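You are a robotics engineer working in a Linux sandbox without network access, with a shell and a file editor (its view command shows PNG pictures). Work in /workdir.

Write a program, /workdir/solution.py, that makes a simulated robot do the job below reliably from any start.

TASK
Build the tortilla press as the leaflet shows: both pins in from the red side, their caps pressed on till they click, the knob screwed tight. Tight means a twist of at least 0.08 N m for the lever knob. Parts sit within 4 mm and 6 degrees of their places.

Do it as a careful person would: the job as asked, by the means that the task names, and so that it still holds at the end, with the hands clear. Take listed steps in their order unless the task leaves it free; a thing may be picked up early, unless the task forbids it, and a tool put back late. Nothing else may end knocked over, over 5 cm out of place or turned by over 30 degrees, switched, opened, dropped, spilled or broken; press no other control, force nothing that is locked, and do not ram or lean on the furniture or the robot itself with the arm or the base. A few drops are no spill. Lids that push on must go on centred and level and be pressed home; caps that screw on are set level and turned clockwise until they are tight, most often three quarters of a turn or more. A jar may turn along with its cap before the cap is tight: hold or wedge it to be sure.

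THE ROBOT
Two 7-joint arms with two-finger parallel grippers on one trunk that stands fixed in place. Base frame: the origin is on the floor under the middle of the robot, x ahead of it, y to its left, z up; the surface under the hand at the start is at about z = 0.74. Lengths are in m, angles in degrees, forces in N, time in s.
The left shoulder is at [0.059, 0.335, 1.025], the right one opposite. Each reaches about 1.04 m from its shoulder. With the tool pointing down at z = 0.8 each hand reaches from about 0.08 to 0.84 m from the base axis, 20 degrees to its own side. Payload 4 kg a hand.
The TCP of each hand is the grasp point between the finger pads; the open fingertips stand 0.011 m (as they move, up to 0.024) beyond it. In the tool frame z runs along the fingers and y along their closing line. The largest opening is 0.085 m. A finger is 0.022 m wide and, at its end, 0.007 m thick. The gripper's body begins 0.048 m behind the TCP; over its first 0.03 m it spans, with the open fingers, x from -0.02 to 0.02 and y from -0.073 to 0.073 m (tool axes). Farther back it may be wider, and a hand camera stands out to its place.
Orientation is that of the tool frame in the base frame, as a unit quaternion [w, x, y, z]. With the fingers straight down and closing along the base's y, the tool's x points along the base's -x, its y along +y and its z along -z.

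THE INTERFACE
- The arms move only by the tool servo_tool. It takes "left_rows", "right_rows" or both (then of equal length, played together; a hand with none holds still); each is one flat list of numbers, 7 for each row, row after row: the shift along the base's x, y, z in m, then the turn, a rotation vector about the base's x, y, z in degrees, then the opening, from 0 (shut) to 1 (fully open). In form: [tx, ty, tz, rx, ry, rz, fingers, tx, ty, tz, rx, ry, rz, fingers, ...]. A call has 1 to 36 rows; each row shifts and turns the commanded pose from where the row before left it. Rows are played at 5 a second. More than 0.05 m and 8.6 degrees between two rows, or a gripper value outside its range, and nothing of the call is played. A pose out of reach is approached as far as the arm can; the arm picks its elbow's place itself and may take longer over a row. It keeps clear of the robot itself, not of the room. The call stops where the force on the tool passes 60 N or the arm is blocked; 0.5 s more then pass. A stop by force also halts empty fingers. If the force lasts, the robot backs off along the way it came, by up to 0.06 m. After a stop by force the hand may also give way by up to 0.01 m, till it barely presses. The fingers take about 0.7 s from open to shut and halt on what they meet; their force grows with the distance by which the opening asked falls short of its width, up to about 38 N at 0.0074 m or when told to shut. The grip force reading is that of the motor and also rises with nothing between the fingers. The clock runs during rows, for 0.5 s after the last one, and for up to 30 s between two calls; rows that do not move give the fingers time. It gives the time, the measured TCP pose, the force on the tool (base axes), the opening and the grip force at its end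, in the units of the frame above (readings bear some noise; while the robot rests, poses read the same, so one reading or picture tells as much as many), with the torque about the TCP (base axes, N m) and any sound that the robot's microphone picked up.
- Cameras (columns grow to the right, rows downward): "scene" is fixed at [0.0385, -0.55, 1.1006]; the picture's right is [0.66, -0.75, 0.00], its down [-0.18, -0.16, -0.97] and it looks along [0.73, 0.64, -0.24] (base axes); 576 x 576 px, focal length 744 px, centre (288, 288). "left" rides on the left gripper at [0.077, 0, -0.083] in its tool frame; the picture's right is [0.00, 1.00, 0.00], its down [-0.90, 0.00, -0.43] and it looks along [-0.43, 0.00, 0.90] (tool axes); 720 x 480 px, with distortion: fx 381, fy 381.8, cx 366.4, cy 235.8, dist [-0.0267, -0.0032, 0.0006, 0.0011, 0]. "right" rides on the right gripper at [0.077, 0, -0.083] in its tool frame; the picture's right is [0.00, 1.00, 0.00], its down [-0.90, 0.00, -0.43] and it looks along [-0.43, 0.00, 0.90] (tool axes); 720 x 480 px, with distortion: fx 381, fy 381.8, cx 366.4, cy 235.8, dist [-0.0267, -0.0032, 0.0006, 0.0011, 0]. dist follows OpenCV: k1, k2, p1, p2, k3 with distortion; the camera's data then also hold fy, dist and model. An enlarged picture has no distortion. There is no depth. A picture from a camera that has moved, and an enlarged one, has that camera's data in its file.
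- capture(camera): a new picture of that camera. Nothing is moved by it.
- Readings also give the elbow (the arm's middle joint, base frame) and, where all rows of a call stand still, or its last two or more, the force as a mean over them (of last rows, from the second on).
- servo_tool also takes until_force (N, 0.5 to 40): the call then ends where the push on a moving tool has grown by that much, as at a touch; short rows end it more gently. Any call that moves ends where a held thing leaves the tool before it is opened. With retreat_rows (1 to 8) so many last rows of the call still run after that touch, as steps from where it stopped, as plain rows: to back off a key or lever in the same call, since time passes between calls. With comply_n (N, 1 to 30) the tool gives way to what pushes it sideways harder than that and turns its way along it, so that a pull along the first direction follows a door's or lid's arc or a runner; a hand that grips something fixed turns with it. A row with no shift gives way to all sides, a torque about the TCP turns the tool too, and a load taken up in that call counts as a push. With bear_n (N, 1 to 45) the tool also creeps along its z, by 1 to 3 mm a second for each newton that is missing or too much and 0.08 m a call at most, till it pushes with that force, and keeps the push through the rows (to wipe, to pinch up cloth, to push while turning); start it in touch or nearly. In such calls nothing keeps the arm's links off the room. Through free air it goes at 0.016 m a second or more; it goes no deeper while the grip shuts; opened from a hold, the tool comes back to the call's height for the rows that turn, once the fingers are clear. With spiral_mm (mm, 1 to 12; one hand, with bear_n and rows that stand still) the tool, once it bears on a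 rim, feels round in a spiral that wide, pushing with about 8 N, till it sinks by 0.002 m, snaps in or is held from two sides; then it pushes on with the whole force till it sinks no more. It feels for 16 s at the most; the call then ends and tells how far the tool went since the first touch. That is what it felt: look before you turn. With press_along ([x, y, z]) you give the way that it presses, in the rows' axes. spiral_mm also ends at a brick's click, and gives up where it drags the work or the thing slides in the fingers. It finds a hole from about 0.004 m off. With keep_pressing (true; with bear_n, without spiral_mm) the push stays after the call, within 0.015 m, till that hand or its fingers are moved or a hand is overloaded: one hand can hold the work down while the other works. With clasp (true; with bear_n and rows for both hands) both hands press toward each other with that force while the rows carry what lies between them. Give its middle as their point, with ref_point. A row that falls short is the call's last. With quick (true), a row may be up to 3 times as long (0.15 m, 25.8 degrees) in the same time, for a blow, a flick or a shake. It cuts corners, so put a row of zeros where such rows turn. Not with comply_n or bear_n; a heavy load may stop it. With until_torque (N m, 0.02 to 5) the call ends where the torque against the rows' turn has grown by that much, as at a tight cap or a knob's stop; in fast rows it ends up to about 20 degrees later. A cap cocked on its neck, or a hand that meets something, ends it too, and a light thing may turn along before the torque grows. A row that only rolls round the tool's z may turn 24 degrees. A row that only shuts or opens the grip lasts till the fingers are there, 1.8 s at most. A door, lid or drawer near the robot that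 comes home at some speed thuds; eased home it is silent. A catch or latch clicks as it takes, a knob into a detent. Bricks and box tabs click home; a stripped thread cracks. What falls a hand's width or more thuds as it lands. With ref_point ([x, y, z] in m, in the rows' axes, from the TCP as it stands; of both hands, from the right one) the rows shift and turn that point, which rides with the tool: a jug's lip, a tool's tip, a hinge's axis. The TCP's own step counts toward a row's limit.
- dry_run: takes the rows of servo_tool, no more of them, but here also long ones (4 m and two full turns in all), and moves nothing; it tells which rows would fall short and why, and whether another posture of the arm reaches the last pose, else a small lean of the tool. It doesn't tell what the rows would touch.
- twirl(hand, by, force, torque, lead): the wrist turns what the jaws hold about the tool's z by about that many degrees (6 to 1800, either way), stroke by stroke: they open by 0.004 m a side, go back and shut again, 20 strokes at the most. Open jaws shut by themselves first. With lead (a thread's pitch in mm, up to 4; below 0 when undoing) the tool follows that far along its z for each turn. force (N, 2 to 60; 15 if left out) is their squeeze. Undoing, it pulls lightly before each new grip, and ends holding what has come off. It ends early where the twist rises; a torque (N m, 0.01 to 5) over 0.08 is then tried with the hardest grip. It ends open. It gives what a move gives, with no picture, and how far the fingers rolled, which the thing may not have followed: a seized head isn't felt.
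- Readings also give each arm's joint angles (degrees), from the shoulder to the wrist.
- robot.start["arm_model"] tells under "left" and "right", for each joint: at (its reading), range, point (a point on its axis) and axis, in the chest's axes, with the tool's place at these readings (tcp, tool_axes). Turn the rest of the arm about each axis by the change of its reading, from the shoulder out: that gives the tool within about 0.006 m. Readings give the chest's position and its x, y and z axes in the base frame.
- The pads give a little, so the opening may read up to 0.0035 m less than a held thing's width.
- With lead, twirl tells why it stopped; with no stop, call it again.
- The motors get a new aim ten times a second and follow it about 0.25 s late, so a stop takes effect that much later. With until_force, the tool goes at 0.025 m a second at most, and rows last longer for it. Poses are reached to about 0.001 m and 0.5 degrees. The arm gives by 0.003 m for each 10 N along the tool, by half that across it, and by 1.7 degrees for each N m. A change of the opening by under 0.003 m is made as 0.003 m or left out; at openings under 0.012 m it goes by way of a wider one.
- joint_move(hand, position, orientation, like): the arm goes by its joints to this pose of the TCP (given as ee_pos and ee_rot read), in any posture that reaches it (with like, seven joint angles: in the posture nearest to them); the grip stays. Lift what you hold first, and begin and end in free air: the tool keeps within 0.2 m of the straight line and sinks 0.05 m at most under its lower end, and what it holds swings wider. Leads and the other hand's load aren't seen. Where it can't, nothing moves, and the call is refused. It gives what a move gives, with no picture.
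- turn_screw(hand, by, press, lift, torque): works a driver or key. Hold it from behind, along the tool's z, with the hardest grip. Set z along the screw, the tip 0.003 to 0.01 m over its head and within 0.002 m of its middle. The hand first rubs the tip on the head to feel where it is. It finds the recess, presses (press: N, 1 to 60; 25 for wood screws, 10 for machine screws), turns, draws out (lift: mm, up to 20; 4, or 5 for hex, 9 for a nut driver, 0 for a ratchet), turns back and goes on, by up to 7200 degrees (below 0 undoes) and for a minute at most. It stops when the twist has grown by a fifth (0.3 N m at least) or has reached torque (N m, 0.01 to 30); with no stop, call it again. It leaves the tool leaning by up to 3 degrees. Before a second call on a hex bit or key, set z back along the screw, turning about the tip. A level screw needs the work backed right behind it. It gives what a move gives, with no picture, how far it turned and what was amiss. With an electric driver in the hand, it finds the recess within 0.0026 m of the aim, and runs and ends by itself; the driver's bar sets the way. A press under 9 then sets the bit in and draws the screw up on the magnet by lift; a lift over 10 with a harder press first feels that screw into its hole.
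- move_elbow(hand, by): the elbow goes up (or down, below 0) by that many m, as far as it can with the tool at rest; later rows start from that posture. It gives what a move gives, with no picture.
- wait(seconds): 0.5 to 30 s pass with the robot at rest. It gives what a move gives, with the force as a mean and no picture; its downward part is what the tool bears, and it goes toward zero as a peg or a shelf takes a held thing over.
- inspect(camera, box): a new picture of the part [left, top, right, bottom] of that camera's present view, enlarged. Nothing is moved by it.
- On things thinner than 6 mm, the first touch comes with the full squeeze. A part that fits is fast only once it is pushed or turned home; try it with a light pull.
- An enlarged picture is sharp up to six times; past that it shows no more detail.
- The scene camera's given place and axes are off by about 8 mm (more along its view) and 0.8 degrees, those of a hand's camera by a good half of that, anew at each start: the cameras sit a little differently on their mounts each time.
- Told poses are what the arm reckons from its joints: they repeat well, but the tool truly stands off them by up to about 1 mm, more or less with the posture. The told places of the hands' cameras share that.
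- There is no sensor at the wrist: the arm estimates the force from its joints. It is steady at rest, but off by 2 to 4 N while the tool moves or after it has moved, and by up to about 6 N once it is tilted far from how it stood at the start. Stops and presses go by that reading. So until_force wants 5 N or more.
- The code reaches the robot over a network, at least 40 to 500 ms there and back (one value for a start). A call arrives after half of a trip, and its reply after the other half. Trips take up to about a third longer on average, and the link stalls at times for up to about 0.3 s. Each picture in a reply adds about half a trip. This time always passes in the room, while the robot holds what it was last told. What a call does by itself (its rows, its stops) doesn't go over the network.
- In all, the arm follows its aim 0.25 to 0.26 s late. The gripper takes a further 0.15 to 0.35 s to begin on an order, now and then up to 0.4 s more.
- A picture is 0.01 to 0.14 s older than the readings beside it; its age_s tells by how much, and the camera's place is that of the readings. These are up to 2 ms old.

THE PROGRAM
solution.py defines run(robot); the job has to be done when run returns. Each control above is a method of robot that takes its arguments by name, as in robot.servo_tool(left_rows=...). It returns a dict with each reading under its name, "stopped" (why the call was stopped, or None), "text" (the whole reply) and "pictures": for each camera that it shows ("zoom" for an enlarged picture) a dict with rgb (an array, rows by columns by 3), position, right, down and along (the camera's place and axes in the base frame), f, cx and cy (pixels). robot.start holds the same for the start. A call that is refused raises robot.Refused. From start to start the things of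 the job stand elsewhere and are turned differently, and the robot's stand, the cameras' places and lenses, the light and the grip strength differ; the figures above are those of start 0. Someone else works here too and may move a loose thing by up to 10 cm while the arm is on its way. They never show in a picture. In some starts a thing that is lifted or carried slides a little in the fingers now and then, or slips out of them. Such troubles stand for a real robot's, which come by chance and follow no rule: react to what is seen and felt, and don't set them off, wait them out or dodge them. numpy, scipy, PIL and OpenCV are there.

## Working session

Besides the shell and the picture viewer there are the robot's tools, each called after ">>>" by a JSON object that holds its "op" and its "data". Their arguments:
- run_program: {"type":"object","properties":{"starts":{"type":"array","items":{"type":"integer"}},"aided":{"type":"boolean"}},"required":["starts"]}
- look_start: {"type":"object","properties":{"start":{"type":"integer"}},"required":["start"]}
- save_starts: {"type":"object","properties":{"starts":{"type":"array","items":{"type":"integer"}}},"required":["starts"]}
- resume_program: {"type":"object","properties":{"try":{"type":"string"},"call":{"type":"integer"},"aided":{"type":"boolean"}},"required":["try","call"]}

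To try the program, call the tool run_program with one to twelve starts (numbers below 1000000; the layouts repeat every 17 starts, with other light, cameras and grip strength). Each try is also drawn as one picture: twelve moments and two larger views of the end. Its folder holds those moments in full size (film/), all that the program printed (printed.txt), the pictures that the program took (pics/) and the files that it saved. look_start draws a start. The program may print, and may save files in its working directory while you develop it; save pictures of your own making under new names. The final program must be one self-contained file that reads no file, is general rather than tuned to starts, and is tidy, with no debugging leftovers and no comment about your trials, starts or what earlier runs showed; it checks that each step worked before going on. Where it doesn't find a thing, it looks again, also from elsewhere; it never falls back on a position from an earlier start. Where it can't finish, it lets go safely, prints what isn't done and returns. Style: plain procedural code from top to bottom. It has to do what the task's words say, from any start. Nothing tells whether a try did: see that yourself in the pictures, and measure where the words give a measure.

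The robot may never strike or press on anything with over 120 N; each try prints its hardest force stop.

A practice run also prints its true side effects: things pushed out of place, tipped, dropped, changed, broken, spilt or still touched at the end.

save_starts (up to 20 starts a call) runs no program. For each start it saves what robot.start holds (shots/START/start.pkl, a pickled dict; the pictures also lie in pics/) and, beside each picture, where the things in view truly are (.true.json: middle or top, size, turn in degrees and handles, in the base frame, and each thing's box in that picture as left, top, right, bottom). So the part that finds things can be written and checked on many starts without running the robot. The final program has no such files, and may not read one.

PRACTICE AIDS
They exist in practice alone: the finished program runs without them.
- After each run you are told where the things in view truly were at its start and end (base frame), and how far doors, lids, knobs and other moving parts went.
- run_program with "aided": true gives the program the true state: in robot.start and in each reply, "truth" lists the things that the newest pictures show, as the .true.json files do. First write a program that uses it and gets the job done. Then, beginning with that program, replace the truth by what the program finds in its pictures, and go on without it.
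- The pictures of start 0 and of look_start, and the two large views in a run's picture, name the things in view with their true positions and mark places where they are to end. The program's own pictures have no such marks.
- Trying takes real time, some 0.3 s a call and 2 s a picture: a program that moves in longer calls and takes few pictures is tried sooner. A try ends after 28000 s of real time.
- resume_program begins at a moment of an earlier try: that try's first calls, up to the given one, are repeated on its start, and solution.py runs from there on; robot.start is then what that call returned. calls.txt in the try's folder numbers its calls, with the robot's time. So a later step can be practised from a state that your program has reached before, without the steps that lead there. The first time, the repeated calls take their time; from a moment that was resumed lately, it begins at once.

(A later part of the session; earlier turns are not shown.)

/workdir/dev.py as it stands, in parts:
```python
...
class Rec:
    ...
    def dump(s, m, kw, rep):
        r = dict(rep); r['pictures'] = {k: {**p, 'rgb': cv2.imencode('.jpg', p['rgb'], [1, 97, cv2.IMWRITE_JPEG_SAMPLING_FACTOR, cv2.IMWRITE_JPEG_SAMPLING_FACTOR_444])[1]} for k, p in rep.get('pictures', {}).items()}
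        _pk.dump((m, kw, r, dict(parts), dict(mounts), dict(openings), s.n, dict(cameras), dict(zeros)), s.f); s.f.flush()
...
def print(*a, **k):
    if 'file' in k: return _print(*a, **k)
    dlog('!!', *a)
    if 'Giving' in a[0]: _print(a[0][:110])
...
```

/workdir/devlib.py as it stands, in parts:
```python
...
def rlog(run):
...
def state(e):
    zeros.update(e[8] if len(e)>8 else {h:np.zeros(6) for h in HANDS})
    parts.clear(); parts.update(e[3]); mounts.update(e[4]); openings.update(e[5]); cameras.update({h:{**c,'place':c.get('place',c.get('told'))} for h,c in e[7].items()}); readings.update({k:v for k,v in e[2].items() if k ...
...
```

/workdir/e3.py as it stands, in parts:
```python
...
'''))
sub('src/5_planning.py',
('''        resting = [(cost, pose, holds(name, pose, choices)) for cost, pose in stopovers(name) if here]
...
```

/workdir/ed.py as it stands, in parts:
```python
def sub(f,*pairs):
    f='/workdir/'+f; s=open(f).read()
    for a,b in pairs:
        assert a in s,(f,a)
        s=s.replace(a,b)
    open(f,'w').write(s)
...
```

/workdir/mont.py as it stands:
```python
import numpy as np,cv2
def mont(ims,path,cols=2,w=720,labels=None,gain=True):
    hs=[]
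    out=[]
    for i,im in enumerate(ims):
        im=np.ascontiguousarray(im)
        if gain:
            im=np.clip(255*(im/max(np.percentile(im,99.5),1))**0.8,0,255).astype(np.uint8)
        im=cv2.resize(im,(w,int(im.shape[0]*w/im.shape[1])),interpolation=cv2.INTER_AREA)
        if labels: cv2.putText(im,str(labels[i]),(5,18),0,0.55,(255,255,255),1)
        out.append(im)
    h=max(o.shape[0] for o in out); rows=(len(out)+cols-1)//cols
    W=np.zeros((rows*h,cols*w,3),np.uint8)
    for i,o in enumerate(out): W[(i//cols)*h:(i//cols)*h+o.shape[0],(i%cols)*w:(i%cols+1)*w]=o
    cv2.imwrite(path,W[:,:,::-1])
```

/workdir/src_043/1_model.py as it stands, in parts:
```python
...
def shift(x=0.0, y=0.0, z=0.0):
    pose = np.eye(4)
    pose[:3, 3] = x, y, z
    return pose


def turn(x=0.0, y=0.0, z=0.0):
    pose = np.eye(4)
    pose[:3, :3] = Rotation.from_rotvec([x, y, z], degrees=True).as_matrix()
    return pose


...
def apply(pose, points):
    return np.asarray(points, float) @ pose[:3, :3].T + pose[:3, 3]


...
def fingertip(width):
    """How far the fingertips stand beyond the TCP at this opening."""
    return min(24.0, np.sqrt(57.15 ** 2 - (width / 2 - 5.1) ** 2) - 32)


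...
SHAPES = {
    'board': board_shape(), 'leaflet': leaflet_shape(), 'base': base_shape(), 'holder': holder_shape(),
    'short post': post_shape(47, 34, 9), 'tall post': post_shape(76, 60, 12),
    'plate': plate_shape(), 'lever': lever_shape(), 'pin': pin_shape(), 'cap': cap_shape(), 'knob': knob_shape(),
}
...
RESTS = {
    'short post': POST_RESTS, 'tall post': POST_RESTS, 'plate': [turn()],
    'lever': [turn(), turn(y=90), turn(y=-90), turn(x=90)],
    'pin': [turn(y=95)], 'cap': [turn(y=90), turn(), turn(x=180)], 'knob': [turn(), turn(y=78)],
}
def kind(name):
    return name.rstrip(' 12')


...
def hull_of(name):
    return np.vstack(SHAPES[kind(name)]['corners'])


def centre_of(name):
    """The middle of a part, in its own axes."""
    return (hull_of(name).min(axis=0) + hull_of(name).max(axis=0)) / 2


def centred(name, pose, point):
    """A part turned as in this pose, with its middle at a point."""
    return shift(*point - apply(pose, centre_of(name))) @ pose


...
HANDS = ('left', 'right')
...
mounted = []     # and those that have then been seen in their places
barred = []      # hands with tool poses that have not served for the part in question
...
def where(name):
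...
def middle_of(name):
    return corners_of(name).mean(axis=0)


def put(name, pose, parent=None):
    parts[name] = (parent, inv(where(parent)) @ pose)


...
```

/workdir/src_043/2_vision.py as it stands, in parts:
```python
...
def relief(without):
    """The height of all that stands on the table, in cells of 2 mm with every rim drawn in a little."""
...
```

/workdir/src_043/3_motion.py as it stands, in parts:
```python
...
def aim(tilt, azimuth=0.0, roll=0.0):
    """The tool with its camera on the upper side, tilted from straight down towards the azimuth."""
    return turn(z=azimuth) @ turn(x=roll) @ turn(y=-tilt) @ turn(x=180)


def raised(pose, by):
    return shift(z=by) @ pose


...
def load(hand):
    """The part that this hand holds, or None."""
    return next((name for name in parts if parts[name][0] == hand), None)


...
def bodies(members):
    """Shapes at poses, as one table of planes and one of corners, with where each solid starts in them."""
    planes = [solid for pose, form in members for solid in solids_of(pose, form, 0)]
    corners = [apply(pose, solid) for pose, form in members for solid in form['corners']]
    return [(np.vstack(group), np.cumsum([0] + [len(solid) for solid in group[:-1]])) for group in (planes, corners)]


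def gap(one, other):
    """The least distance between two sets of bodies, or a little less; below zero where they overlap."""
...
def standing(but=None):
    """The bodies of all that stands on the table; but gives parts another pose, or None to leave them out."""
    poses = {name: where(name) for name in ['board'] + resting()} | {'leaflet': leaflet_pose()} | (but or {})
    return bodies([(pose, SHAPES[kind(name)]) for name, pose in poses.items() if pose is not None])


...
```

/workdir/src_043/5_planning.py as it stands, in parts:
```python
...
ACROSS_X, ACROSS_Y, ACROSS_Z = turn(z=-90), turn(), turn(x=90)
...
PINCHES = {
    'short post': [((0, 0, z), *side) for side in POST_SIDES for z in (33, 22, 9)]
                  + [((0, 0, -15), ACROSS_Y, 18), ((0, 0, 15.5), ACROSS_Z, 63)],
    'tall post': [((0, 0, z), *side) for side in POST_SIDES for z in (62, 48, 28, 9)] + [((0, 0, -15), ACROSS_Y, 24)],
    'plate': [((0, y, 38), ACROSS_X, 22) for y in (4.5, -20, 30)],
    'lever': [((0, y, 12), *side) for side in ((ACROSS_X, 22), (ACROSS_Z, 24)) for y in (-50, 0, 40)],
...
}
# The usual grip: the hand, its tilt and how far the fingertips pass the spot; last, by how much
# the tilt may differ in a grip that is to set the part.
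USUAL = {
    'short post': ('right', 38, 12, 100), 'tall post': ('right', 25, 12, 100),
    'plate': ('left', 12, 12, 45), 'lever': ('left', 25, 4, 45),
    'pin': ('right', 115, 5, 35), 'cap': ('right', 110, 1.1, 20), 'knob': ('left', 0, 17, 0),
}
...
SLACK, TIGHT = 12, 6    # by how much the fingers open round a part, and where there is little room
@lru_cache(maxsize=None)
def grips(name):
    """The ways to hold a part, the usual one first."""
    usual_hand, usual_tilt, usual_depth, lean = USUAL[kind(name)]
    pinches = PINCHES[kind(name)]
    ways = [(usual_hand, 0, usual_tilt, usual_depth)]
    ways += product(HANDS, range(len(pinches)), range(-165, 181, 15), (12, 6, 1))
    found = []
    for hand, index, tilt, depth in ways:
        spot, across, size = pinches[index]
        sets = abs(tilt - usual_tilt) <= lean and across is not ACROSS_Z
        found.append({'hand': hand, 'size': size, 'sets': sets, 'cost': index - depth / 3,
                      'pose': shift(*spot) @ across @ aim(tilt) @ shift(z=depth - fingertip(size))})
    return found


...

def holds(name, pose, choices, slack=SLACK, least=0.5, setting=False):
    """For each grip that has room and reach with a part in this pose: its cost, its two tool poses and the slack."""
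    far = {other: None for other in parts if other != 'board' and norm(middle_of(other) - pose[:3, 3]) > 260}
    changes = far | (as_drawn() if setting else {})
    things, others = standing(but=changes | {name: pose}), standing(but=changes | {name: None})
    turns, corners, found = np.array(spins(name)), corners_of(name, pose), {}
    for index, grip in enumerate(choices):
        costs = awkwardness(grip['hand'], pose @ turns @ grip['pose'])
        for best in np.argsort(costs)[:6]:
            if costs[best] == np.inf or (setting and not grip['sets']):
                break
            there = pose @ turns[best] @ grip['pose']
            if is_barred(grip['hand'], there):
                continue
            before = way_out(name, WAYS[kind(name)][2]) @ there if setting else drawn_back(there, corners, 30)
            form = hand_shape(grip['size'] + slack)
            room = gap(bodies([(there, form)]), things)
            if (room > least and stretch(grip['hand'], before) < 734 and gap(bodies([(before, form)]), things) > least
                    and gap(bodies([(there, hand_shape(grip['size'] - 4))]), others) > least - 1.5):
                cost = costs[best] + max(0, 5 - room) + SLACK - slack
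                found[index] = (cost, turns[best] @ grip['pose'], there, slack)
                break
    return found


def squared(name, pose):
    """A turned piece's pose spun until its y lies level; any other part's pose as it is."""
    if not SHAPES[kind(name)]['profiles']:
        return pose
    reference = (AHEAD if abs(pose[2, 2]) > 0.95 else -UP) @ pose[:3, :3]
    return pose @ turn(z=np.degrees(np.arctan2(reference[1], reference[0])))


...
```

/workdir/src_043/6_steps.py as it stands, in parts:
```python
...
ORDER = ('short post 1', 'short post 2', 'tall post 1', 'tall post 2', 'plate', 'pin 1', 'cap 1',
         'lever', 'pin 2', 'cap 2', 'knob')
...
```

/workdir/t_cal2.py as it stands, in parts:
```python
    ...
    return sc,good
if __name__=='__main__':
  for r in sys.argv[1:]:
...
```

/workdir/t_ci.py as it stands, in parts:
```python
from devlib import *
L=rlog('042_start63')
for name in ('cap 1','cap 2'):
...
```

View /workdir/pics/m0.png

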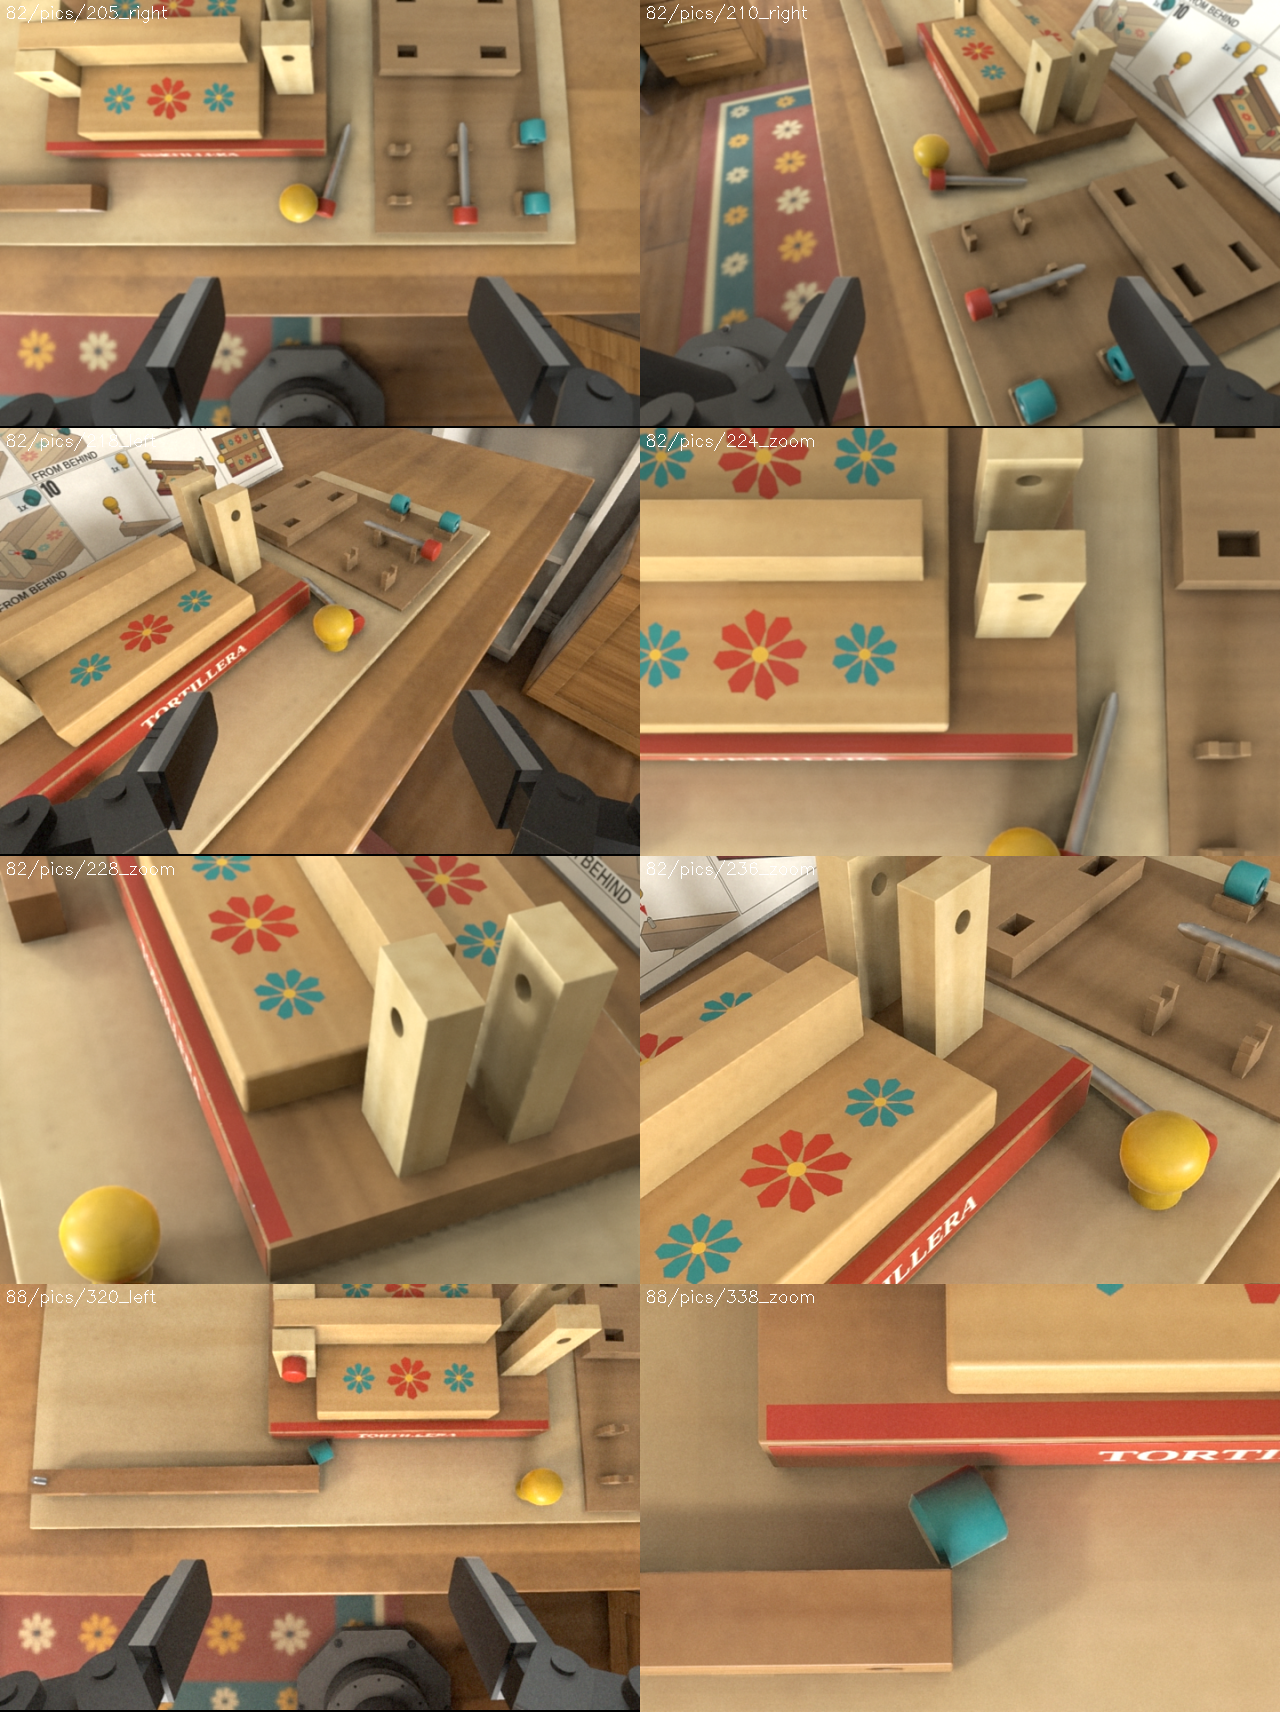

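```bash
cd /workdir && cat > t_mc.py <<'E'
from devlib import *
L=rlog('042_start63')
def stage(name):
    i=next(i for i,e in enumerate(L) if e[3].get(name,(0,))[0] in HANDS); state(L[i]); mounted[:]=ORDER[:ORDER.index(name)]; put(name,where(name)); barred.clear()
def sample(name,dice):
    """a resting pose that touches something"""
    H=relief(name); form=SHAPES[kind(name)]
    while True:
        rest=RESTS[kind(name)][dice.choice(len(RESTS[kind(name)]),p={'cap':[.6,.2,.2],'knob':[.4,.6],'pin':[1]}.get(kind(name),[.7,.25,.05]))]
        p=apply(where('board'),(dice.uniform(-160,110),dice.uniform(-330,200),0))
        pose=centred(name,turn(z=dice.uniform(0,360))@rest,p)
        z=H[int(p[0]/2),int((p[1]+700)/2)]
        if z>800: continue
        pose=raised(pose,z-apply(pose,hull_of(name))[:,2].min())
        things=standing(but={name:None,'leaflet':None})
        G=lambda T:gap(bodies([(raised(T,1.2),form)]),things)
        if G(pose)<0.3: continue
        a=dice.uniform(0,2*np.pi); d=np.array([np.cos(a),np.sin(a),0])
        for k in range(120):
            q=shift(*d)@pose; c=apply(q,centre_of(name))
            if abs(H[int(c[0]/2),int((c[1]+700)/2)]-z)>1: break
            if G(q)<0.0: return squared(name,pose)
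            pose=q
if __name__=='__main__':
    dice=np.random.default_rng(1); out=[]
    for name in sys.argv[2:]:
        stage(name); res=[]
        for k in range(int(sys.argv[1])):
            pose=sample(name,dice); put(name,pose); ch=grips(name)
            a=len(holds(name,pose,ch,TIGHT)); b=a or len(holds(name,pose,ch,TIGHT,least=-4))
            res.append((a>0,b>0)); out.append((name,pose,a,b))
            if not a: print(name,(middle_of(name)-where('base')[:3,3]).round(),pose[:3,2].round(2),b,flush=True)
        print('==',name,np.mean(res,0),round(time.process_time()),flush=True)
    pickle.dump(out,open('mc_'+sys.argv[2][:3]+'.pkl','wb'))
E
(timeout 560 python t_mc.py 50 "cap 1" "cap 2" knob > a.txt 2>&1 & timeout 560 python t_mc.py 40 "pin 1" "pin 2" "tall post 2" > b.txt 2>&1; wait); cat a.txt b.txt
```

```text
cap 1 [ 24. -10.  30.] [-0.35 -0.94  0.  ] 1
cap 1 [-90. -39. -17.] [-0. -0. -1.] 12
cap 1 [  26. -158.  -16.] [-0.78 -0.62  0.  ] 15
cap 1 [  40. -117.   29.] [0. 0. 1.] 0
cap 1 [ 42. -90.  30.] [0.24 0.97 0.  ] 0
cap 1 [-105. -121.  -16.] [ 0.73 -0.68  0.  ] 25
cap 1 [-93. -47. -16.] [ 0.66 -0.75  0.  ] 2
cap 1 [-90. -36. -17.] [-0. -0. -1.] 8
cap 1 [ 25. -32.  30.] [-0.49  0.87  0.  ] 0
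cap 1 [   1. -104.   30.] [-0.99 -0.11  0.  ] 0
cap 1 [  39. -158.  -16.] [-0.74  0.67  0.  ] 2
cap 1 [-90. -39. -17.] [0. 0. 1.] 19
cap 1 [  -6. -122.   10.] [-0.88  0.47  0.  ] 13
cap 1 [  -2. -105.   30.] [-1.   -0.09  0.  ] 4
cap 1 [ 22. -24.  29.] [0. 0. 1.] 0
cap 1 [ 41. -87.  30.] [-0.14 -0.99  0.  ] 0
cap 1 [ 25. -20.  30.] [0.49 0.87 0.  ] 0
cap 1 [  40. -117.   29.] [-0. -0. -1.] 0
== cap 1 [0.64 0.84] 39
cap 2 [ 21. -35.  30.] [ 0. -0. -1.] 0
cap 2 [-93. -28. -16.] [ 0.61 -0.79  0.  ] 16
cap 2 [ 21. -22.  30.] [-0.  0. -1.] 0
cap 2 [ -57. -138.  -16.] [-0.88 -0.47  0.  ] 16
cap 2 [  41. -104.   31.] [-0.03  1.    0.  ] 0
cap 2 [-90. -60. -17.] [-0. -0. -1.] 6
cap 2 [-105. -118.  -16.] [0.61 0.79 0.  ] 38
cap 2 [-91. -29. -17.] [ 0. -0. -1.] 14
cap 2 [  20. -160.  -17.] [0. 0. 1.] 8
cap 2 [ 22. -28.  31.] [-0.95  0.31  0.  ] 0
cap 2 [ 24. -20.  31.] [0.89 0.45 0.  ] 0
cap 2 [-53. -80.  10.] [ 0.37 -0.93  0.  ] 9
cap 2 [-108. -127.  -16.] [-0.98 -0.19  0.  ] 26
cap 2 [ 24. -33.  31.] [-0.75 -0.67  0.  ] 0
cap 2 [  35. -138.  -16.] [-0.89 -0.45  0.  ] 0
cap 2 [  40. -115.   30.] [0. 0. 1.] 0
cap 2 [  40. -116.   30.] [ 0. -0. -1.] 0
cap 2 [23. -4. 31.] [-0.91  0.42  0.  ] 0
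cap 2 [ -12. -138.  -16.] [0.85 0.53 0.  ] 1
== cap 2 [0.62 0.8 ] 80
knob [ 30. -34.  37.] [-0.36 -0.91  0.21] 0
knob [  83. -141.   -8.] [0. 0. 1.] 6
knob [-46. -89.  18.] [0. 0. 1.] 10
knob [  41. -145.  -10.] [0.69 0.69 0.21] 0
knob [-101. -105.  -10.] [0.8  0.57 0.21] 21
knob [ 30. -22.  37.] [-0.42  0.88  0.21] 0
knob [ 32. -45.  37.] [-0.77  0.6   0.21] 0
knob [ 108. -190.  -10.] [-0.97  0.15  0.21] 6
knob [ 28. -39.  39.] [0. 0. 1.] 0
knob [ 32. -37.  37.] [-0.94  0.26  0.21] 4
knob [  85. -160.  -10.] [-0.91  0.35  0.21] 39
knob [ 31. -25.  37.] [ 0.56 -0.8   0.21] 0
== knob [0.76 0.88] 99
pin 1 [33. -7. 31.] [-0.35 -0.93 -0.09] 2
pin 1 [ -28. -124.   11.] [-0.99  0.14 -0.09] 20
pin 1 [-125. -135.  -12.] [-0.99  0.13 -0.09] 24
== pin 1 [0.925 1.   ] 22
pin 2 [-127. -101.  -12.] [-0.98  0.19 -0.09] 16
pin 2 [-92. -55. -16.] [ 0.1  -0.99 -0.09] 8
pin 2 [ 43. -18.  32.] [ 0.61 -0.79 -0.09] 4
pin 2 [-91. -43. -16.] [-0.07 -0.99 -0.09] 32
pin 2 [ 36. -37.  32.] [-0.08  0.99 -0.09] 0
pin 2 [ 51. -33.  32.] [ 0.81 -0.58 -0.09] 4
pin 2 [ 39. -79.  32.] [-0.07 -0.99 -0.09] 0
== pin 2 [0.825 0.95 ] 46
tall post 2 [-100.   20.  -17.] [0.08 1.   0.  ] 12
tall post 2 [ 47. -90.  16.] [ 0.46 -0.89  0.  ] 0
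tall post 2 [  70. -114.   16.] [ 0.76 -0.65  0.  ] 4
tall post 2 [ 69. -76.   9.] [-0.95  0.31  0.  ] 12
tall post 2 [ 24. -65.  16.] [-0.86 -0.51  0.  ] 8
tall post 2 [-100.   -2.  -17.] [-0.1  -0.99  0.  ] 0
tall post 2 [ 67. -78.   9.] [0.58 0.82 0.  ] 0
tall post 2 [ 58. -95.   9.] [-0.57  0.82  0.  ] 0
tall post 2 [ 104. -167.  -10.] [-0.81  0.59  0.  ] 0
== tall post 2 [0.775 0.875] 56
```

```bash
cd /workdir && cat > e6.py <<'E'
from ed import *
sub('src/5_planning.py',
('''# The usual grip: the hand,''','''# Pinches from rim to rim, for a part that lies askew between others.
SKEWED = {
    'cap': [((0, 0, 9), turn(x=angle), 26) for angle in (-66, -45, -24, 24, 45, 66)],
    'knob': [((0, 0, 22), turn(x=angle), 34) for angle in (-60, -30, 30, 60)],
}
# The usual grip: the hand,'''),
('''def grips(name):
    """The ways to hold a part, the usual one first."""
    usual_hand, usual_tilt, usual_depth, lean = USUAL[kind(name)]
    pinches = PINCHES[kind(name)]
    ways = [(usual_hand, 0, usual_tilt, usual_depth)]
    ways += product(HANDS, range(len(pinches)), range(-165, 181, 15), (12, 6, 1))
    found = []
    for hand, index, tilt, depth in ways:
        spot, across, size = pinches[index]
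        sets = abs(tilt - usual_tilt) <= lean and across is not ACROSS_Z
        found.append({'hand': hand, 'size': size, 'sets': sets, 'cost': index - depth / 3,
                      'pose': shift(*spot) @ across @ aim(tilt) @ shift(z=depth - fingertip(size))})
    return found
''','''def grips(name, rough=False):
    """The ways to hold a part, the usual one first; rough ones include those askew and off the pads' middle."""
    usual_hand, usual_tilt, usual_depth, lean = USUAL[kind(name)]
    pinches, offsets = PINCHES[kind(name)], (0,)
    if rough:
        pinches, offsets = pinches + SKEWED.get(kind(name), []), (-6, 0, 6)
    ways = [(usual_hand, 0, usual_tilt, usual_depth, 0)]
    ways += product(HANDS, range(len(pinches)), range(-165, 181, 15), (12, 6, 1), offsets)
    found = []
    for hand, index, tilt, depth, offset in ways:
        spot, across, size = pinches[index]
        square = index < len(PINCHES[kind(name)])
        found.append({'hand': hand, 'size': size, 'give': 2.5 if square else 9,
                      'sets': abs(tilt - usual_tilt) <= lean and across is not ACROSS_Z,
                      'cost': min(index, 5) + (abs(offset) - depth) / 3,
                      'pose': shift(*spot) @ across @ aim(tilt) @ shift(offset, 0, depth - fingertip(size))})
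    return found
'''),
('def holds(name, pose, choices, slack=SLACK, least=0.5, setting=False):','def holds(name, pose, choices, slack=SLACK, least=0.5, setting=False, tries=6):'),
('for best in np.argsort(costs)[:6]:','for best in np.argsort(costs)[:tries]:'))
E
python e6.py && cat > t_mc2.py <<'E'
from t_mc import *
for name,pose,a,b in pickle.load(open(sys.argv[1],'rb')):
    if a: continue
    stage(name); put(name,pose); t=time.process_time(); ch=grips(name,True)
    h=holds(name,pose,ch,TIGHT,tries=20)
    best=min(h,key=lambda i:h[i][0]+ch[i]['cost'],default=None)
    print(name,(middle_of(name)-where('base')[:3,3]).round(),pose[:3,2].round(2),b,len(h),best is not None and (ch[best]['hand'],ch[best]['size'],round(ch[best]['cost'],1),round(h[best][0],1),h[best][2][:3,2].round(2).tolist()),round(time.process_time()-t),flush=True)
E
(timeout 570 python t_mc2.py mc_cap.pkl > a.txt 2>&1 & timeout 570 python t_mc2.py mc_pin.pkl > b.txt 2>&1; wait); cat a.txt b.txt
```

```text
cap 1 [ 24. -10.  30.] [-0.35 -0.94  0.  ] 1 6 ('left', 26, 5.7, np.float64(12.0), [0.06, -0.24, -0.97]) 9
cap 1 [-90. -39. -17.] [-0. -0. -1.] 12 36 ('right', 20, 0.0, np.float64(7.7), [-0.0, -0.0, -1.0]) 12
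cap 1 [  26. -158.  -16.] [-0.78 -0.62  0.  ] 15 26 ('right', 26, 6.7, np.float64(6.1), [0.03, 0.26, -0.97]) 12
cap 1 [  40. -117.   29.] [0. 0. 1.] 0 34 ('right', 20, 1.7, np.float64(13.3), [-0.09, 0.86, -0.5]) 8
cap 1 [ 42. -90.  30.] [0.24 0.97 0.  ] 0 6 ('left', 26, 6.7, np.float64(12.6), [0.17, -0.23, -0.96]) 11
cap 1 [-105. -121.  -16.] [ 0.73 -0.68  0.  ] 25 37 ('right', 26, 4.7, np.float64(6.9), [-0.0, -0.0, -1.0]) 18
cap 1 [-93. -47. -16.] [ 0.66 -0.75  0.  ] 2 48 ('left', 26, 5.0, np.float64(7.1), [-0.0, -0.0, -1.0]) 16
cap 1 [-90. -36. -17.] [-0. -0. -1.] 8 36 ('left', 20, 0.0, np.float64(7.7), [-0.0, -0.0, -1.0]) 11
cap 1 [ 25. -32.  30.] [-0.49  0.87  0.  ] 0 0 False 7
cap 1 [   1. -104.   30.] [-0.99 -0.11  0.  ] 0 0 False 11
cap 1 [  39. -158.  -16.] [-0.74  0.67  0.  ] 2 17 ('right', 26, 4.7, np.float64(9.0), [-0.01, 0.26, -0.97]) 4
cap 1 [-90. -39. -17.] [0. 0. 1.] 19 79 ('left', 20, -2.0, np.float64(5.7), [0.0, -0.0, -1.0]) 11
cap 1 [  -6. -122.   10.] [-0.88  0.47  0.  ] 13 12 ('right', 26, 6.7, np.float64(7.1), [0.02, 0.26, -0.97]) 10
cap 1 [  -2. -105.   30.] [-1.   -0.09  0.  ] 4 0 False 11
cap 1 [ 22. -24.  29.] [0. 0. 1.] 0 12 ('left', 20, -2.0, np.float64(8.2), [0.26, -0.0, -0.97]) 4
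cap 1 [ 41. -87.  30.] [-0.14 -0.99  0.  ] 0 8 ('right', 26, 4.0, np.float64(16.5), [0.01, 0.35, -0.94]) 9
cap 1 [ 25. -20.  30.] [0.49 0.87 0.  ] 0 10 ('left', 26, 5.0, np.float64(8.7), [0.18, -0.1, -0.98]) 5
cap 1 [  40. -117.   29.] [-0. -0. -1.] 0 33 ('right', 20, 1.7, np.float64(13.4), [-0.09, 0.86, -0.5]) 7
cap 2 [ 21. -35.  30.] [ 0. -0. -1.] 0 0 False 9
cap 2 [-93. -28. -16.] [ 0.61 -0.79  0.  ] 16 32 ('right', 26, 5.7, np.float64(5.6), [0.25, 0.06, -0.97]) 17
cap 2 [ 21. -22.  30.] [-0.  0. -1.] 0 0 False 8
cap 2 [ -57. -138.  -16.] [-0.88 -0.47  0.  ] 16 47 ('right', 26, 6.7, np.float64(4.8), [-0.02, 0.26, -0.97]) 15
cap 2 [  41. -104.   31.] [-0.03  1.    0.  ] 0 0 False 10
cap 2 [-90. -60. -17.] [-0. -0. -1.] 6 28 ('left', 20, 0.0, np.float64(7.7), [-0.0, -0.0, -1.0]) 12
cap 2 [-105. -118.  -16.] [0.61 0.79 0.  ] 38 82 ('left', 26, 4.7, np.float64(5.5), [0.09, 0.06, -0.99]) 7
cap 2 [-91. -29. -17.] [ 0. -0. -1.] 14 38 ('left', 20, 0.0, np.float64(7.7), [-0.0, -0.0, -1.0]) 12
cap 2 [  20. -160.  -17.] [0. 0. 1.] 8 42 ('right', 20, -2.0, np.float64(6.5), [0.05, 0.5, -0.87]) 3
cap 2 [ 22. -28.  31.] [-0.95  0.31  0.  ] 0 0 False 10
cap 2 [ 24. -20.  31.] [0.89 0.45 0.  ] 0 0 False 10
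cap 2 [-53. -80.  10.] [ 0.37 -0.93  0.  ] 9 0 False 13
cap 2 [-108. -127.  -16.] [-0.98 -0.19  0.  ] 26 66 ('right', 20, 2.0, np.float64(6.3), [0.0, 0.0, -1.0]) 8
cap 2 [ 24. -33.  31.] [-0.75 -0.67  0.  ] 0 0 False 10
cap 2 [  35. -138.  -16.] [-0.89 -0.45  0.  ] 0 14 ('right', 26, 4.7, np.float64(9.1), [0.06, 0.33, -0.94]) 9
cap 2 [  40. -115.   30.] [0. 0. 1.] 0 17 ('right', 26, 6.7, np.float64(13.2), [0.12, 0.46, -0.88]) 7
cap 2 [  40. -116.   30.] [ 0. -0. -1.] 0 22 ('right', 26, 5.0, np.float64(13.7), [0.06, 0.61, -0.79]) 7
cap 2 [23. -4. 31.] [-0.91  0.42  0.  ] 0 0 False 9
cap 2 [ -12. -138.  -16.] [0.85 0.53 0.  ] 1 18 ('right', 26, 5.7, np.float64(5.6), [-0.04, 0.26, -0.97]) 12
knob [ 30. -34.  37.] [-0.36 -0.91  0.21] 0 0 False 6
knob [  83. -141.   -8.] [0. 0. 1.] 6 44 ('right', 31, 1.7, np.float64(5.7), [0.15, 0.48, -0.87]) 1
knob [-46. -89.  18.] [0. 0. 1.] 10 8 ('left', 31, 1.7, np.float64(7.7), [0.46, -0.2, -0.87]) 5
knob [  41. -145.  -10.] [0.69 0.69 0.21] 0 0 False 3
knob [-101. -105.  -10.] [0.8  0.57 0.21] 21 62 ('right', 34, 0.0, np.float64(9.1), [0.03, -0.07, -1.0]) 5
knob [ 30. -22.  37.] [-0.42  0.88  0.21] 0 0 False 6
knob [ 32. -45.  37.] [-0.77  0.6   0.21] 0 0 False 5
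knob [ 108. -190.  -10.] [-0.97  0.15  0.21] 6 12 ('right', 34, 4.0, np.float64(7.9), [0.47, 0.13, -0.88]) 1
knob [ 28. -39.  39.] [0. 0. 1.] 0 12 ('left', 31, 0.0, np.float64(8.0), [0.26, -0.0, -0.97]) 4
knob [ 32. -37.  37.] [-0.94  0.26  0.21] 4 2 ('left', 31, 1.7, np.float64(18.8), [-0.07, -0.57, -0.82]) 5
knob [  85. -160.  -10.] [-0.91  0.35  0.21] 39 32 ('right', 36, -1.0, np.float64(11.9), [0.16, 0.77, -0.62]) 1
knob [ 31. -25.  37.] [ 0.56 -0.8   0.21] 0 0 False 7
pin 1 [33. -7. 31.] [-0.35 -0.93 -0.09] 2 0 False 2
pin 1 [ -28. -124.   11.] [-0.99  0.14 -0.09] 20 4 ('right', 7, 4.7, np.float64(11.4), [0.11, 0.19, -0.97]) 3
pin 1 [-125. -135.  -12.] [-0.99  0.13 -0.09] 24 16 ('left', 20, 2.7, np.float64(7.6), [0.09, -0.01, -1.0]) 4
pin 2 [-127. -101.  -12.] [-0.98  0.19 -0.09] 16 10 ('left', 20, 2.7, np.float64(6.6), [0.09, -0.02, -1.0]) 5
pin 2 [-92. -55. -16.] [ 0.1  -0.99 -0.09] 8 0 False 3
pin 2 [ 43. -18.  32.] [ 0.61 -0.79 -0.09] 4 2 ('left', 7, 4.7, np.float64(10.6), [0.11, -0.14, -0.98]) 1
pin 2 [-91. -43. -16.] [-0.07 -0.99 -0.09] 32 0 False 2
pin 2 [ 36. -37.  32.] [-0.08  0.99 -0.09] 0 0 False 2
pin 2 [ 51. -33.  32.] [ 0.81 -0.58 -0.09] 4 0 False 2
pin 2 [ 39. -79.  32.] [-0.07 -0.99 -0.09] 0 0 False 2
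tall post 2 [-100.   20.  -17.] [0.08 1.   0.  ] 12 0 False 1
tall post 2 [ 47. -90.  16.] [ 0.46 -0.89  0.  ] 0 0 False 0
tall post 2 [  70. -114.   16.] [ 0.76 -0.65  0.  ] 4 2 ('left', 18, 5.7, np.float64(4.8), [0.38, -0.32, -0.87]) 0
tall post 2 [ 69. -76.   9.] [-0.95  0.31  0.  ] 12 0 False 0
tall post 2 [ 24. -65.  16.] [-0.86 -0.51  0.  ] 8 2 ('right', 18, 5.7, np.float64(9.5), [0.74, 0.44, -0.5]) 0
tall post 2 [-100.   -2.  -17.] [-0.1  -0.99  0.  ] 0 0 False 1
tall post 2 [ 67. -78.   9.] [0.58 0.82 0.  ] 0 0 False 0
tall post 2 [ 58. -95.   9.] [-0.57  0.82  0.  ] 0 0 False 0
tall post 2 [ 104. -167.  -10.] [-0.81  0.59  0.  ] 0 0 False 0
```

```bash
cd /workdir && ls && cat build.sh && wc -l src/*.py && cat src/5_planning.py
```

```text
__pycache__
a.txt
b.txt
bp.py
bp2.py
build.sh
capdrops.py
dev.py
devlib.py
drops.py
e1.py
e2.py
e24.py
e3.py
e4.py
e5.py
e6.py
ed.py
ev.sh
final_038.py
final_043.py
geo.pkl
geo_fit.py
last.sh
lib0.py
lib1.py
mc_cap.pkl
mc_pin.pkl
mont.py
pics
rs.py
runs
shots
show.py
slipstat.py
solution.py
src
src_019
src_020
src_023
src_024
src_025
src_025b
src_029
src_030
src_033
src_037
src_038
src_039
src_043
start0
t1.py
t2.py
t_56.py
t_75.py
t_c.py
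t_c2.py
t_cal.py
t_cal2.py
t_cal3.py
t_cal4.py
t_cal5.py
t_cb.py
t_ci.py
t_cr.py
t_e.py
t_g.py
t_g2.py
t_h.py
t_h2.py
t_j.py
t_jo.py
t_kp.py
t_l.py
t_l2.py
t_l3.py
t_leaf.py
t_mc.py
t_mc2.py
t_p.py
t_p2.py
t_p3.py
t_p4.py
t_res.py
t_s.py
t_s2.py
t_sl.py
t_survey.py
t_t.py
t_trk.py
t_w.py
tab.py
v.py
cd /workdir; cat src/[0-9]_*.py > solution.py; for f in "$@"; do cat $f >> solution.py; done; python -m py_compile solution.py
  396 src/1_model.py
  368 src/2_vision.py
  246 src/3_motion.py
  267 src/4_finding.py
  168 src/5_planning.py
  386 src/6_steps.py
 1831 total


# ---------------------------------------------------------------- choosing a grip

# Where a part can be pinched, the usual spot first: the spot, along which of its axes, and the width there.
ACROSS_X, ACROSS_Y, ACROSS_Z = turn(z=-90), turn(), turn(x=90)
POST_SIDES = ((ACROSS_Y, 32), (ACROSS_X, 18))
PINCHES = {
    'short post': [((0, 0, z), *side) for side in POST_SIDES for z in (33, 22, 9)]
                  + [((0, 0, -15), ACROSS_Y, 18), ((0, 0, 15.5), ACROSS_Z, 63)],
    'tall post': [((0, 0, z), *side) for side in POST_SIDES for z in (62, 48, 28, 9)] + [((0, 0, -15), ACROSS_Y, 24)],
    'plate': [((0, y, 38), ACROSS_X, 22) for y in (4.5, -20, 30)],
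    'lever': [((0, y, 12), *side) for side in ((ACROSS_X, 22), (ACROSS_Z, 24)) for y in (-50, 0, 40)],
    'pin': [((0, 0, z), ACROSS_Y, size) for z, size in ((-13.7, 20), (-7, 20), (20, 7), (45, 7))],
    'cap': [((0, 0, z), ACROSS_Y, 20) for z in (18.2, 12, 5)] + [((4, 0, 9), ACROSS_Z, 18)],
    'knob': [((0, 0, 24), ACROSS_Y, 31), ((3, 0, 18), ACROSS_Z, 36)],
}
# Pinches from rim to rim, for a part that lies askew between others.
SKEWED = {
    'cap': [((0, 0, 9), turn(x=angle), 26) for angle in (-66, -45, -24, 24, 45, 66)],
    'knob': [((0, 0, 22), turn(x=angle), 34) for angle in (-60, -30, 30, 60)],
}
# The usual grip: the hand, its tilt and how far the fingertips pass the spot; last, by how much
# the tilt may differ in a grip that is to set the part.
USUAL = {
    'short post': ('right', 38, 12, 100), 'tall post': ('right', 25, 12, 100),
    'plate': ('left', 12, 12, 45), 'lever': ('left', 25, 4, 45),
    'pin': ('right', 115, 5, 35), 'cap': ('right', 110, 1.1, 20), 'knob': ('left', 0, 17, 0),
}
# The way that a part comes from, in the base's axes; how far out it first meets the press, and where it first halts.
WAYS = {
    'short post': (UP, 16, 36), 'tall post': (UP, 16, 36), 'plate': (UP, 27, 87), 'lever': (UP, 28, 48),
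    'pin': (-AHEAD, 75, 95), 'cap': (AHEAD, 14, 28), 'knob': (UP, 12, 32),
}
# Flat tops on which a part can be set down to take it another way.
SHELVES = [('base', (-25, 0, 0)), ('board', (-120, 20, 0)), ('board', (-25, 240, 0)), ('board', (-120, 212, 0))]
SLACK, TIGHT = 12, 6    # by how much the fingers open round a part, and where there is little room


@lru_cache(maxsize=None)
def grips(name, rough=False):
    """The ways to hold a part, the usual one first; rough ones include those askew and off the pads' middle."""
    usual_hand, usual_tilt, usual_depth, lean = USUAL[kind(name)]
    pinches, offsets = PINCHES[kind(name)], (0,)
    if rough:
        pinches, offsets = pinches + SKEWED.get(kind(name), []), (-6, 0, 6)
    ways = [(usual_hand, 0, usual_tilt, usual_depth, 0)]
    ways += product(HANDS, range(len(pinches)), range(-165, 181, 15), (12, 6, 1), offsets)
    found = []
    for hand, index, tilt, depth, offset in ways:
        spot, across, size = pinches[index]
        square = index < len(PINCHES[kind(name)])
        found.append({'hand': hand, 'size': size, 'give': 2.5 if square else 9,
                      'sets': abs(tilt - usual_tilt) <= lean and across is not ACROSS_Z,
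                      'cost': min(index, 5) + (abs(offset) - depth) / 3,
                      'pose': shift(*spot) @ across @ aim(tilt) @ shift(offset, 0, depth - fingertip(size))})
    return found


def drawn_back(pose, corners, by):
    """A tool pose drawn back from a part: upwards between the pads, or straight back where the part towers over it."""
    way = -pose[:3, 2] if corners[:, 2].max() > pose[2, 3] + 75 else UP - pose[:3, 1] * pose[2, 1]
    return shift(*by * way / norm(way)) @ pose


def way_out(name, by):
    return shift(*where('base')[:3, :3] @ WAYS[kind(name)][0] * by)


def angle_between(poses, other):
    return np.degrees(np.arccos(np.clip(((poses[..., :3, :3] * other[:3, :3]).sum(axis=(-1, -2)) - 1) / 2, -1, 1)))


def awkwardness(hand, poses):
    """How ill these tool poses suit an arm; infinite for those that are not to be used."""
    cost = angle_between(poses, EASY_AIMS[hand]) / 30 + 15 * abs(poses[:, 2, 1]) + 4 * poses[:, 2, 2]
    cost += np.maximum(stretch(hand, poses) - 690, 0) / 10
    usable = (poses[:, 2, 2] < -0.45) & (abs(poses[:, 2, 1]) < 0.62) & (stretch(hand, poses) < 728)
    return np.where(usable, cost, np.inf)


def as_drawn():
    """The exact places of the mounted parts, into which they yield when they are pushed."""
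    return {name: place_of(name) for name in mounted}


def is_barred(hand, pose):
    return any(side == hand and norm(difference(pose, bad) / (110, 110, 110, 9, 9, 9)) < 1 for side, bad in barred)


def holds(name, pose, choices, slack=SLACK, least=0.5, setting=False, tries=6):
    """For each grip that has room and reach with a part in this pose: its cost, its two tool poses and the slack."""
    far = {other: None for other in parts if other != 'board' and norm(middle_of(other) - pose[:3, 3]) > 260}
    changes = far | (as_drawn() if setting else {})
    things, others = standing(but=changes | {name: pose}), standing(but=changes | {name: None})
    turns, corners, found = np.array(spins(name)), corners_of(name, pose), {}
    for index, grip in enumerate(choices):
        costs = awkwardness(grip['hand'], pose @ turns @ grip['pose'])
        for best in np.argsort(costs)[:tries]:
            if costs[best] == np.inf or (setting and not grip['sets']):
                break
            there = pose @ turns[best] @ grip['pose']
            if is_barred(grip['hand'], there):
                continue
            before = way_out(name, WAYS[kind(name)][2]) @ there if setting else drawn_back(there, corners, 30)
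            form = hand_shape(grip['size'] + slack)
            room = gap(bodies([(there, form)]), things)
            if (room > least and stretch(grip['hand'], before) < 734 and gap(bodies([(before, form)]), things) > least
                    and gap(bodies([(there, hand_shape(grip['size'] - 4))]), others) > least - 1.5):
                cost = costs[best] + max(0, 5 - room) + SLACK - slack
                found[index] = (cost, turns[best] @ grip['pose'], there, slack)
                break
    return found


def squared(name, pose):
    """A turned piece's pose spun until its y lies level; any other part's pose as it is."""
    if not SHAPES[kind(name)]['profiles']:
        return pose
    reference = (AHEAD if abs(pose[2, 2]) > 0.95 else -UP) @ pose[:3, :3]
    return pose @ turn(z=np.degrees(np.arctan2(reference[1], reference[0])))


def stopovers(name):
    """Free poses in which a part can rest on the way, each with its cost."""
    things = standing(but={name: None})
    for (rank, (top, spot)), (shakiness, rest) in product(enumerate(SHELVES), enumerate(RESTS[kind(name)])):
        point = apply(where(top), spot)
        for yaw in range(0, 360, 45):
            pose = centred(name, turn(z=yaw) @ rest, point)
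            pose = raised(pose, point[2] - apply(pose, hull_of(name))[:, 2].min())
            if gap(bodies([(raised(pose, 7), SHAPES[kind(name)])]), things) > 6:
                yield rank + 5 * shakiness, pose


def link(choices, one, other):
    """The best grip that serves in two poses, with no greater turn than a wrist makes easily: its cost and number."""
    turns = {index: angle_between(one[index][2], other[index][2]) for index in one if index in other}
    return min(((choices[index]['cost'] + one[index][0] + other[index][0] + angle / 30, index)
                for index, angle in turns.items() if angle < 140), default=(np.inf, None))


def plan(name):
    """The next move that gets a part to its place.

    It is a grip, with the tool's pose on the part at the start and at the end, and the pose in which
    the part is to rest on the way (None if it goes straight in).
    """
    for choices in (grips(name)[:1], grips(name)):
        here = holds(name, where(name), choices, TIGHT) | holds(name, where(name), choices)
        targets = [(0, None, holds(name, place_of(name), choices, TIGHT, least=-2, setting=True))]
        if link(choices, here, targets[0][2])[1] is not None:
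            break
    else:
        here = here or holds(name, where(name), choices, TIGHT, least=-4)
        stops = [(cost, pose, holds(name, pose, choices)) for cost, pose in stopovers(name) if here]
        for _ in range(3):
            onward = [min((rest + link(choices, held, then)[0] for rest, _, then in targets), default=np.inf)
                      for _, _, held in stops]
            targets = [(cost + rest, pose, held) for (cost, pose, held), rest in zip(stops, onward) if rest < np.inf]
            if any(link(choices, here, held)[1] is not None for _, _, held in targets):
                break
        else:
            raise Trouble(f'no grip is found for the {name}')
    _, stopover, there = min(targets, key=lambda target: target[0] + link(choices, here, target[2])[0])
    index = link(choices, here, there)[1]
    _, start, _, slack = here[index]
    return {**choices[index], 'start': start, 'slack': slack, 'end': there[index][1], 'stopover': stopover}
```

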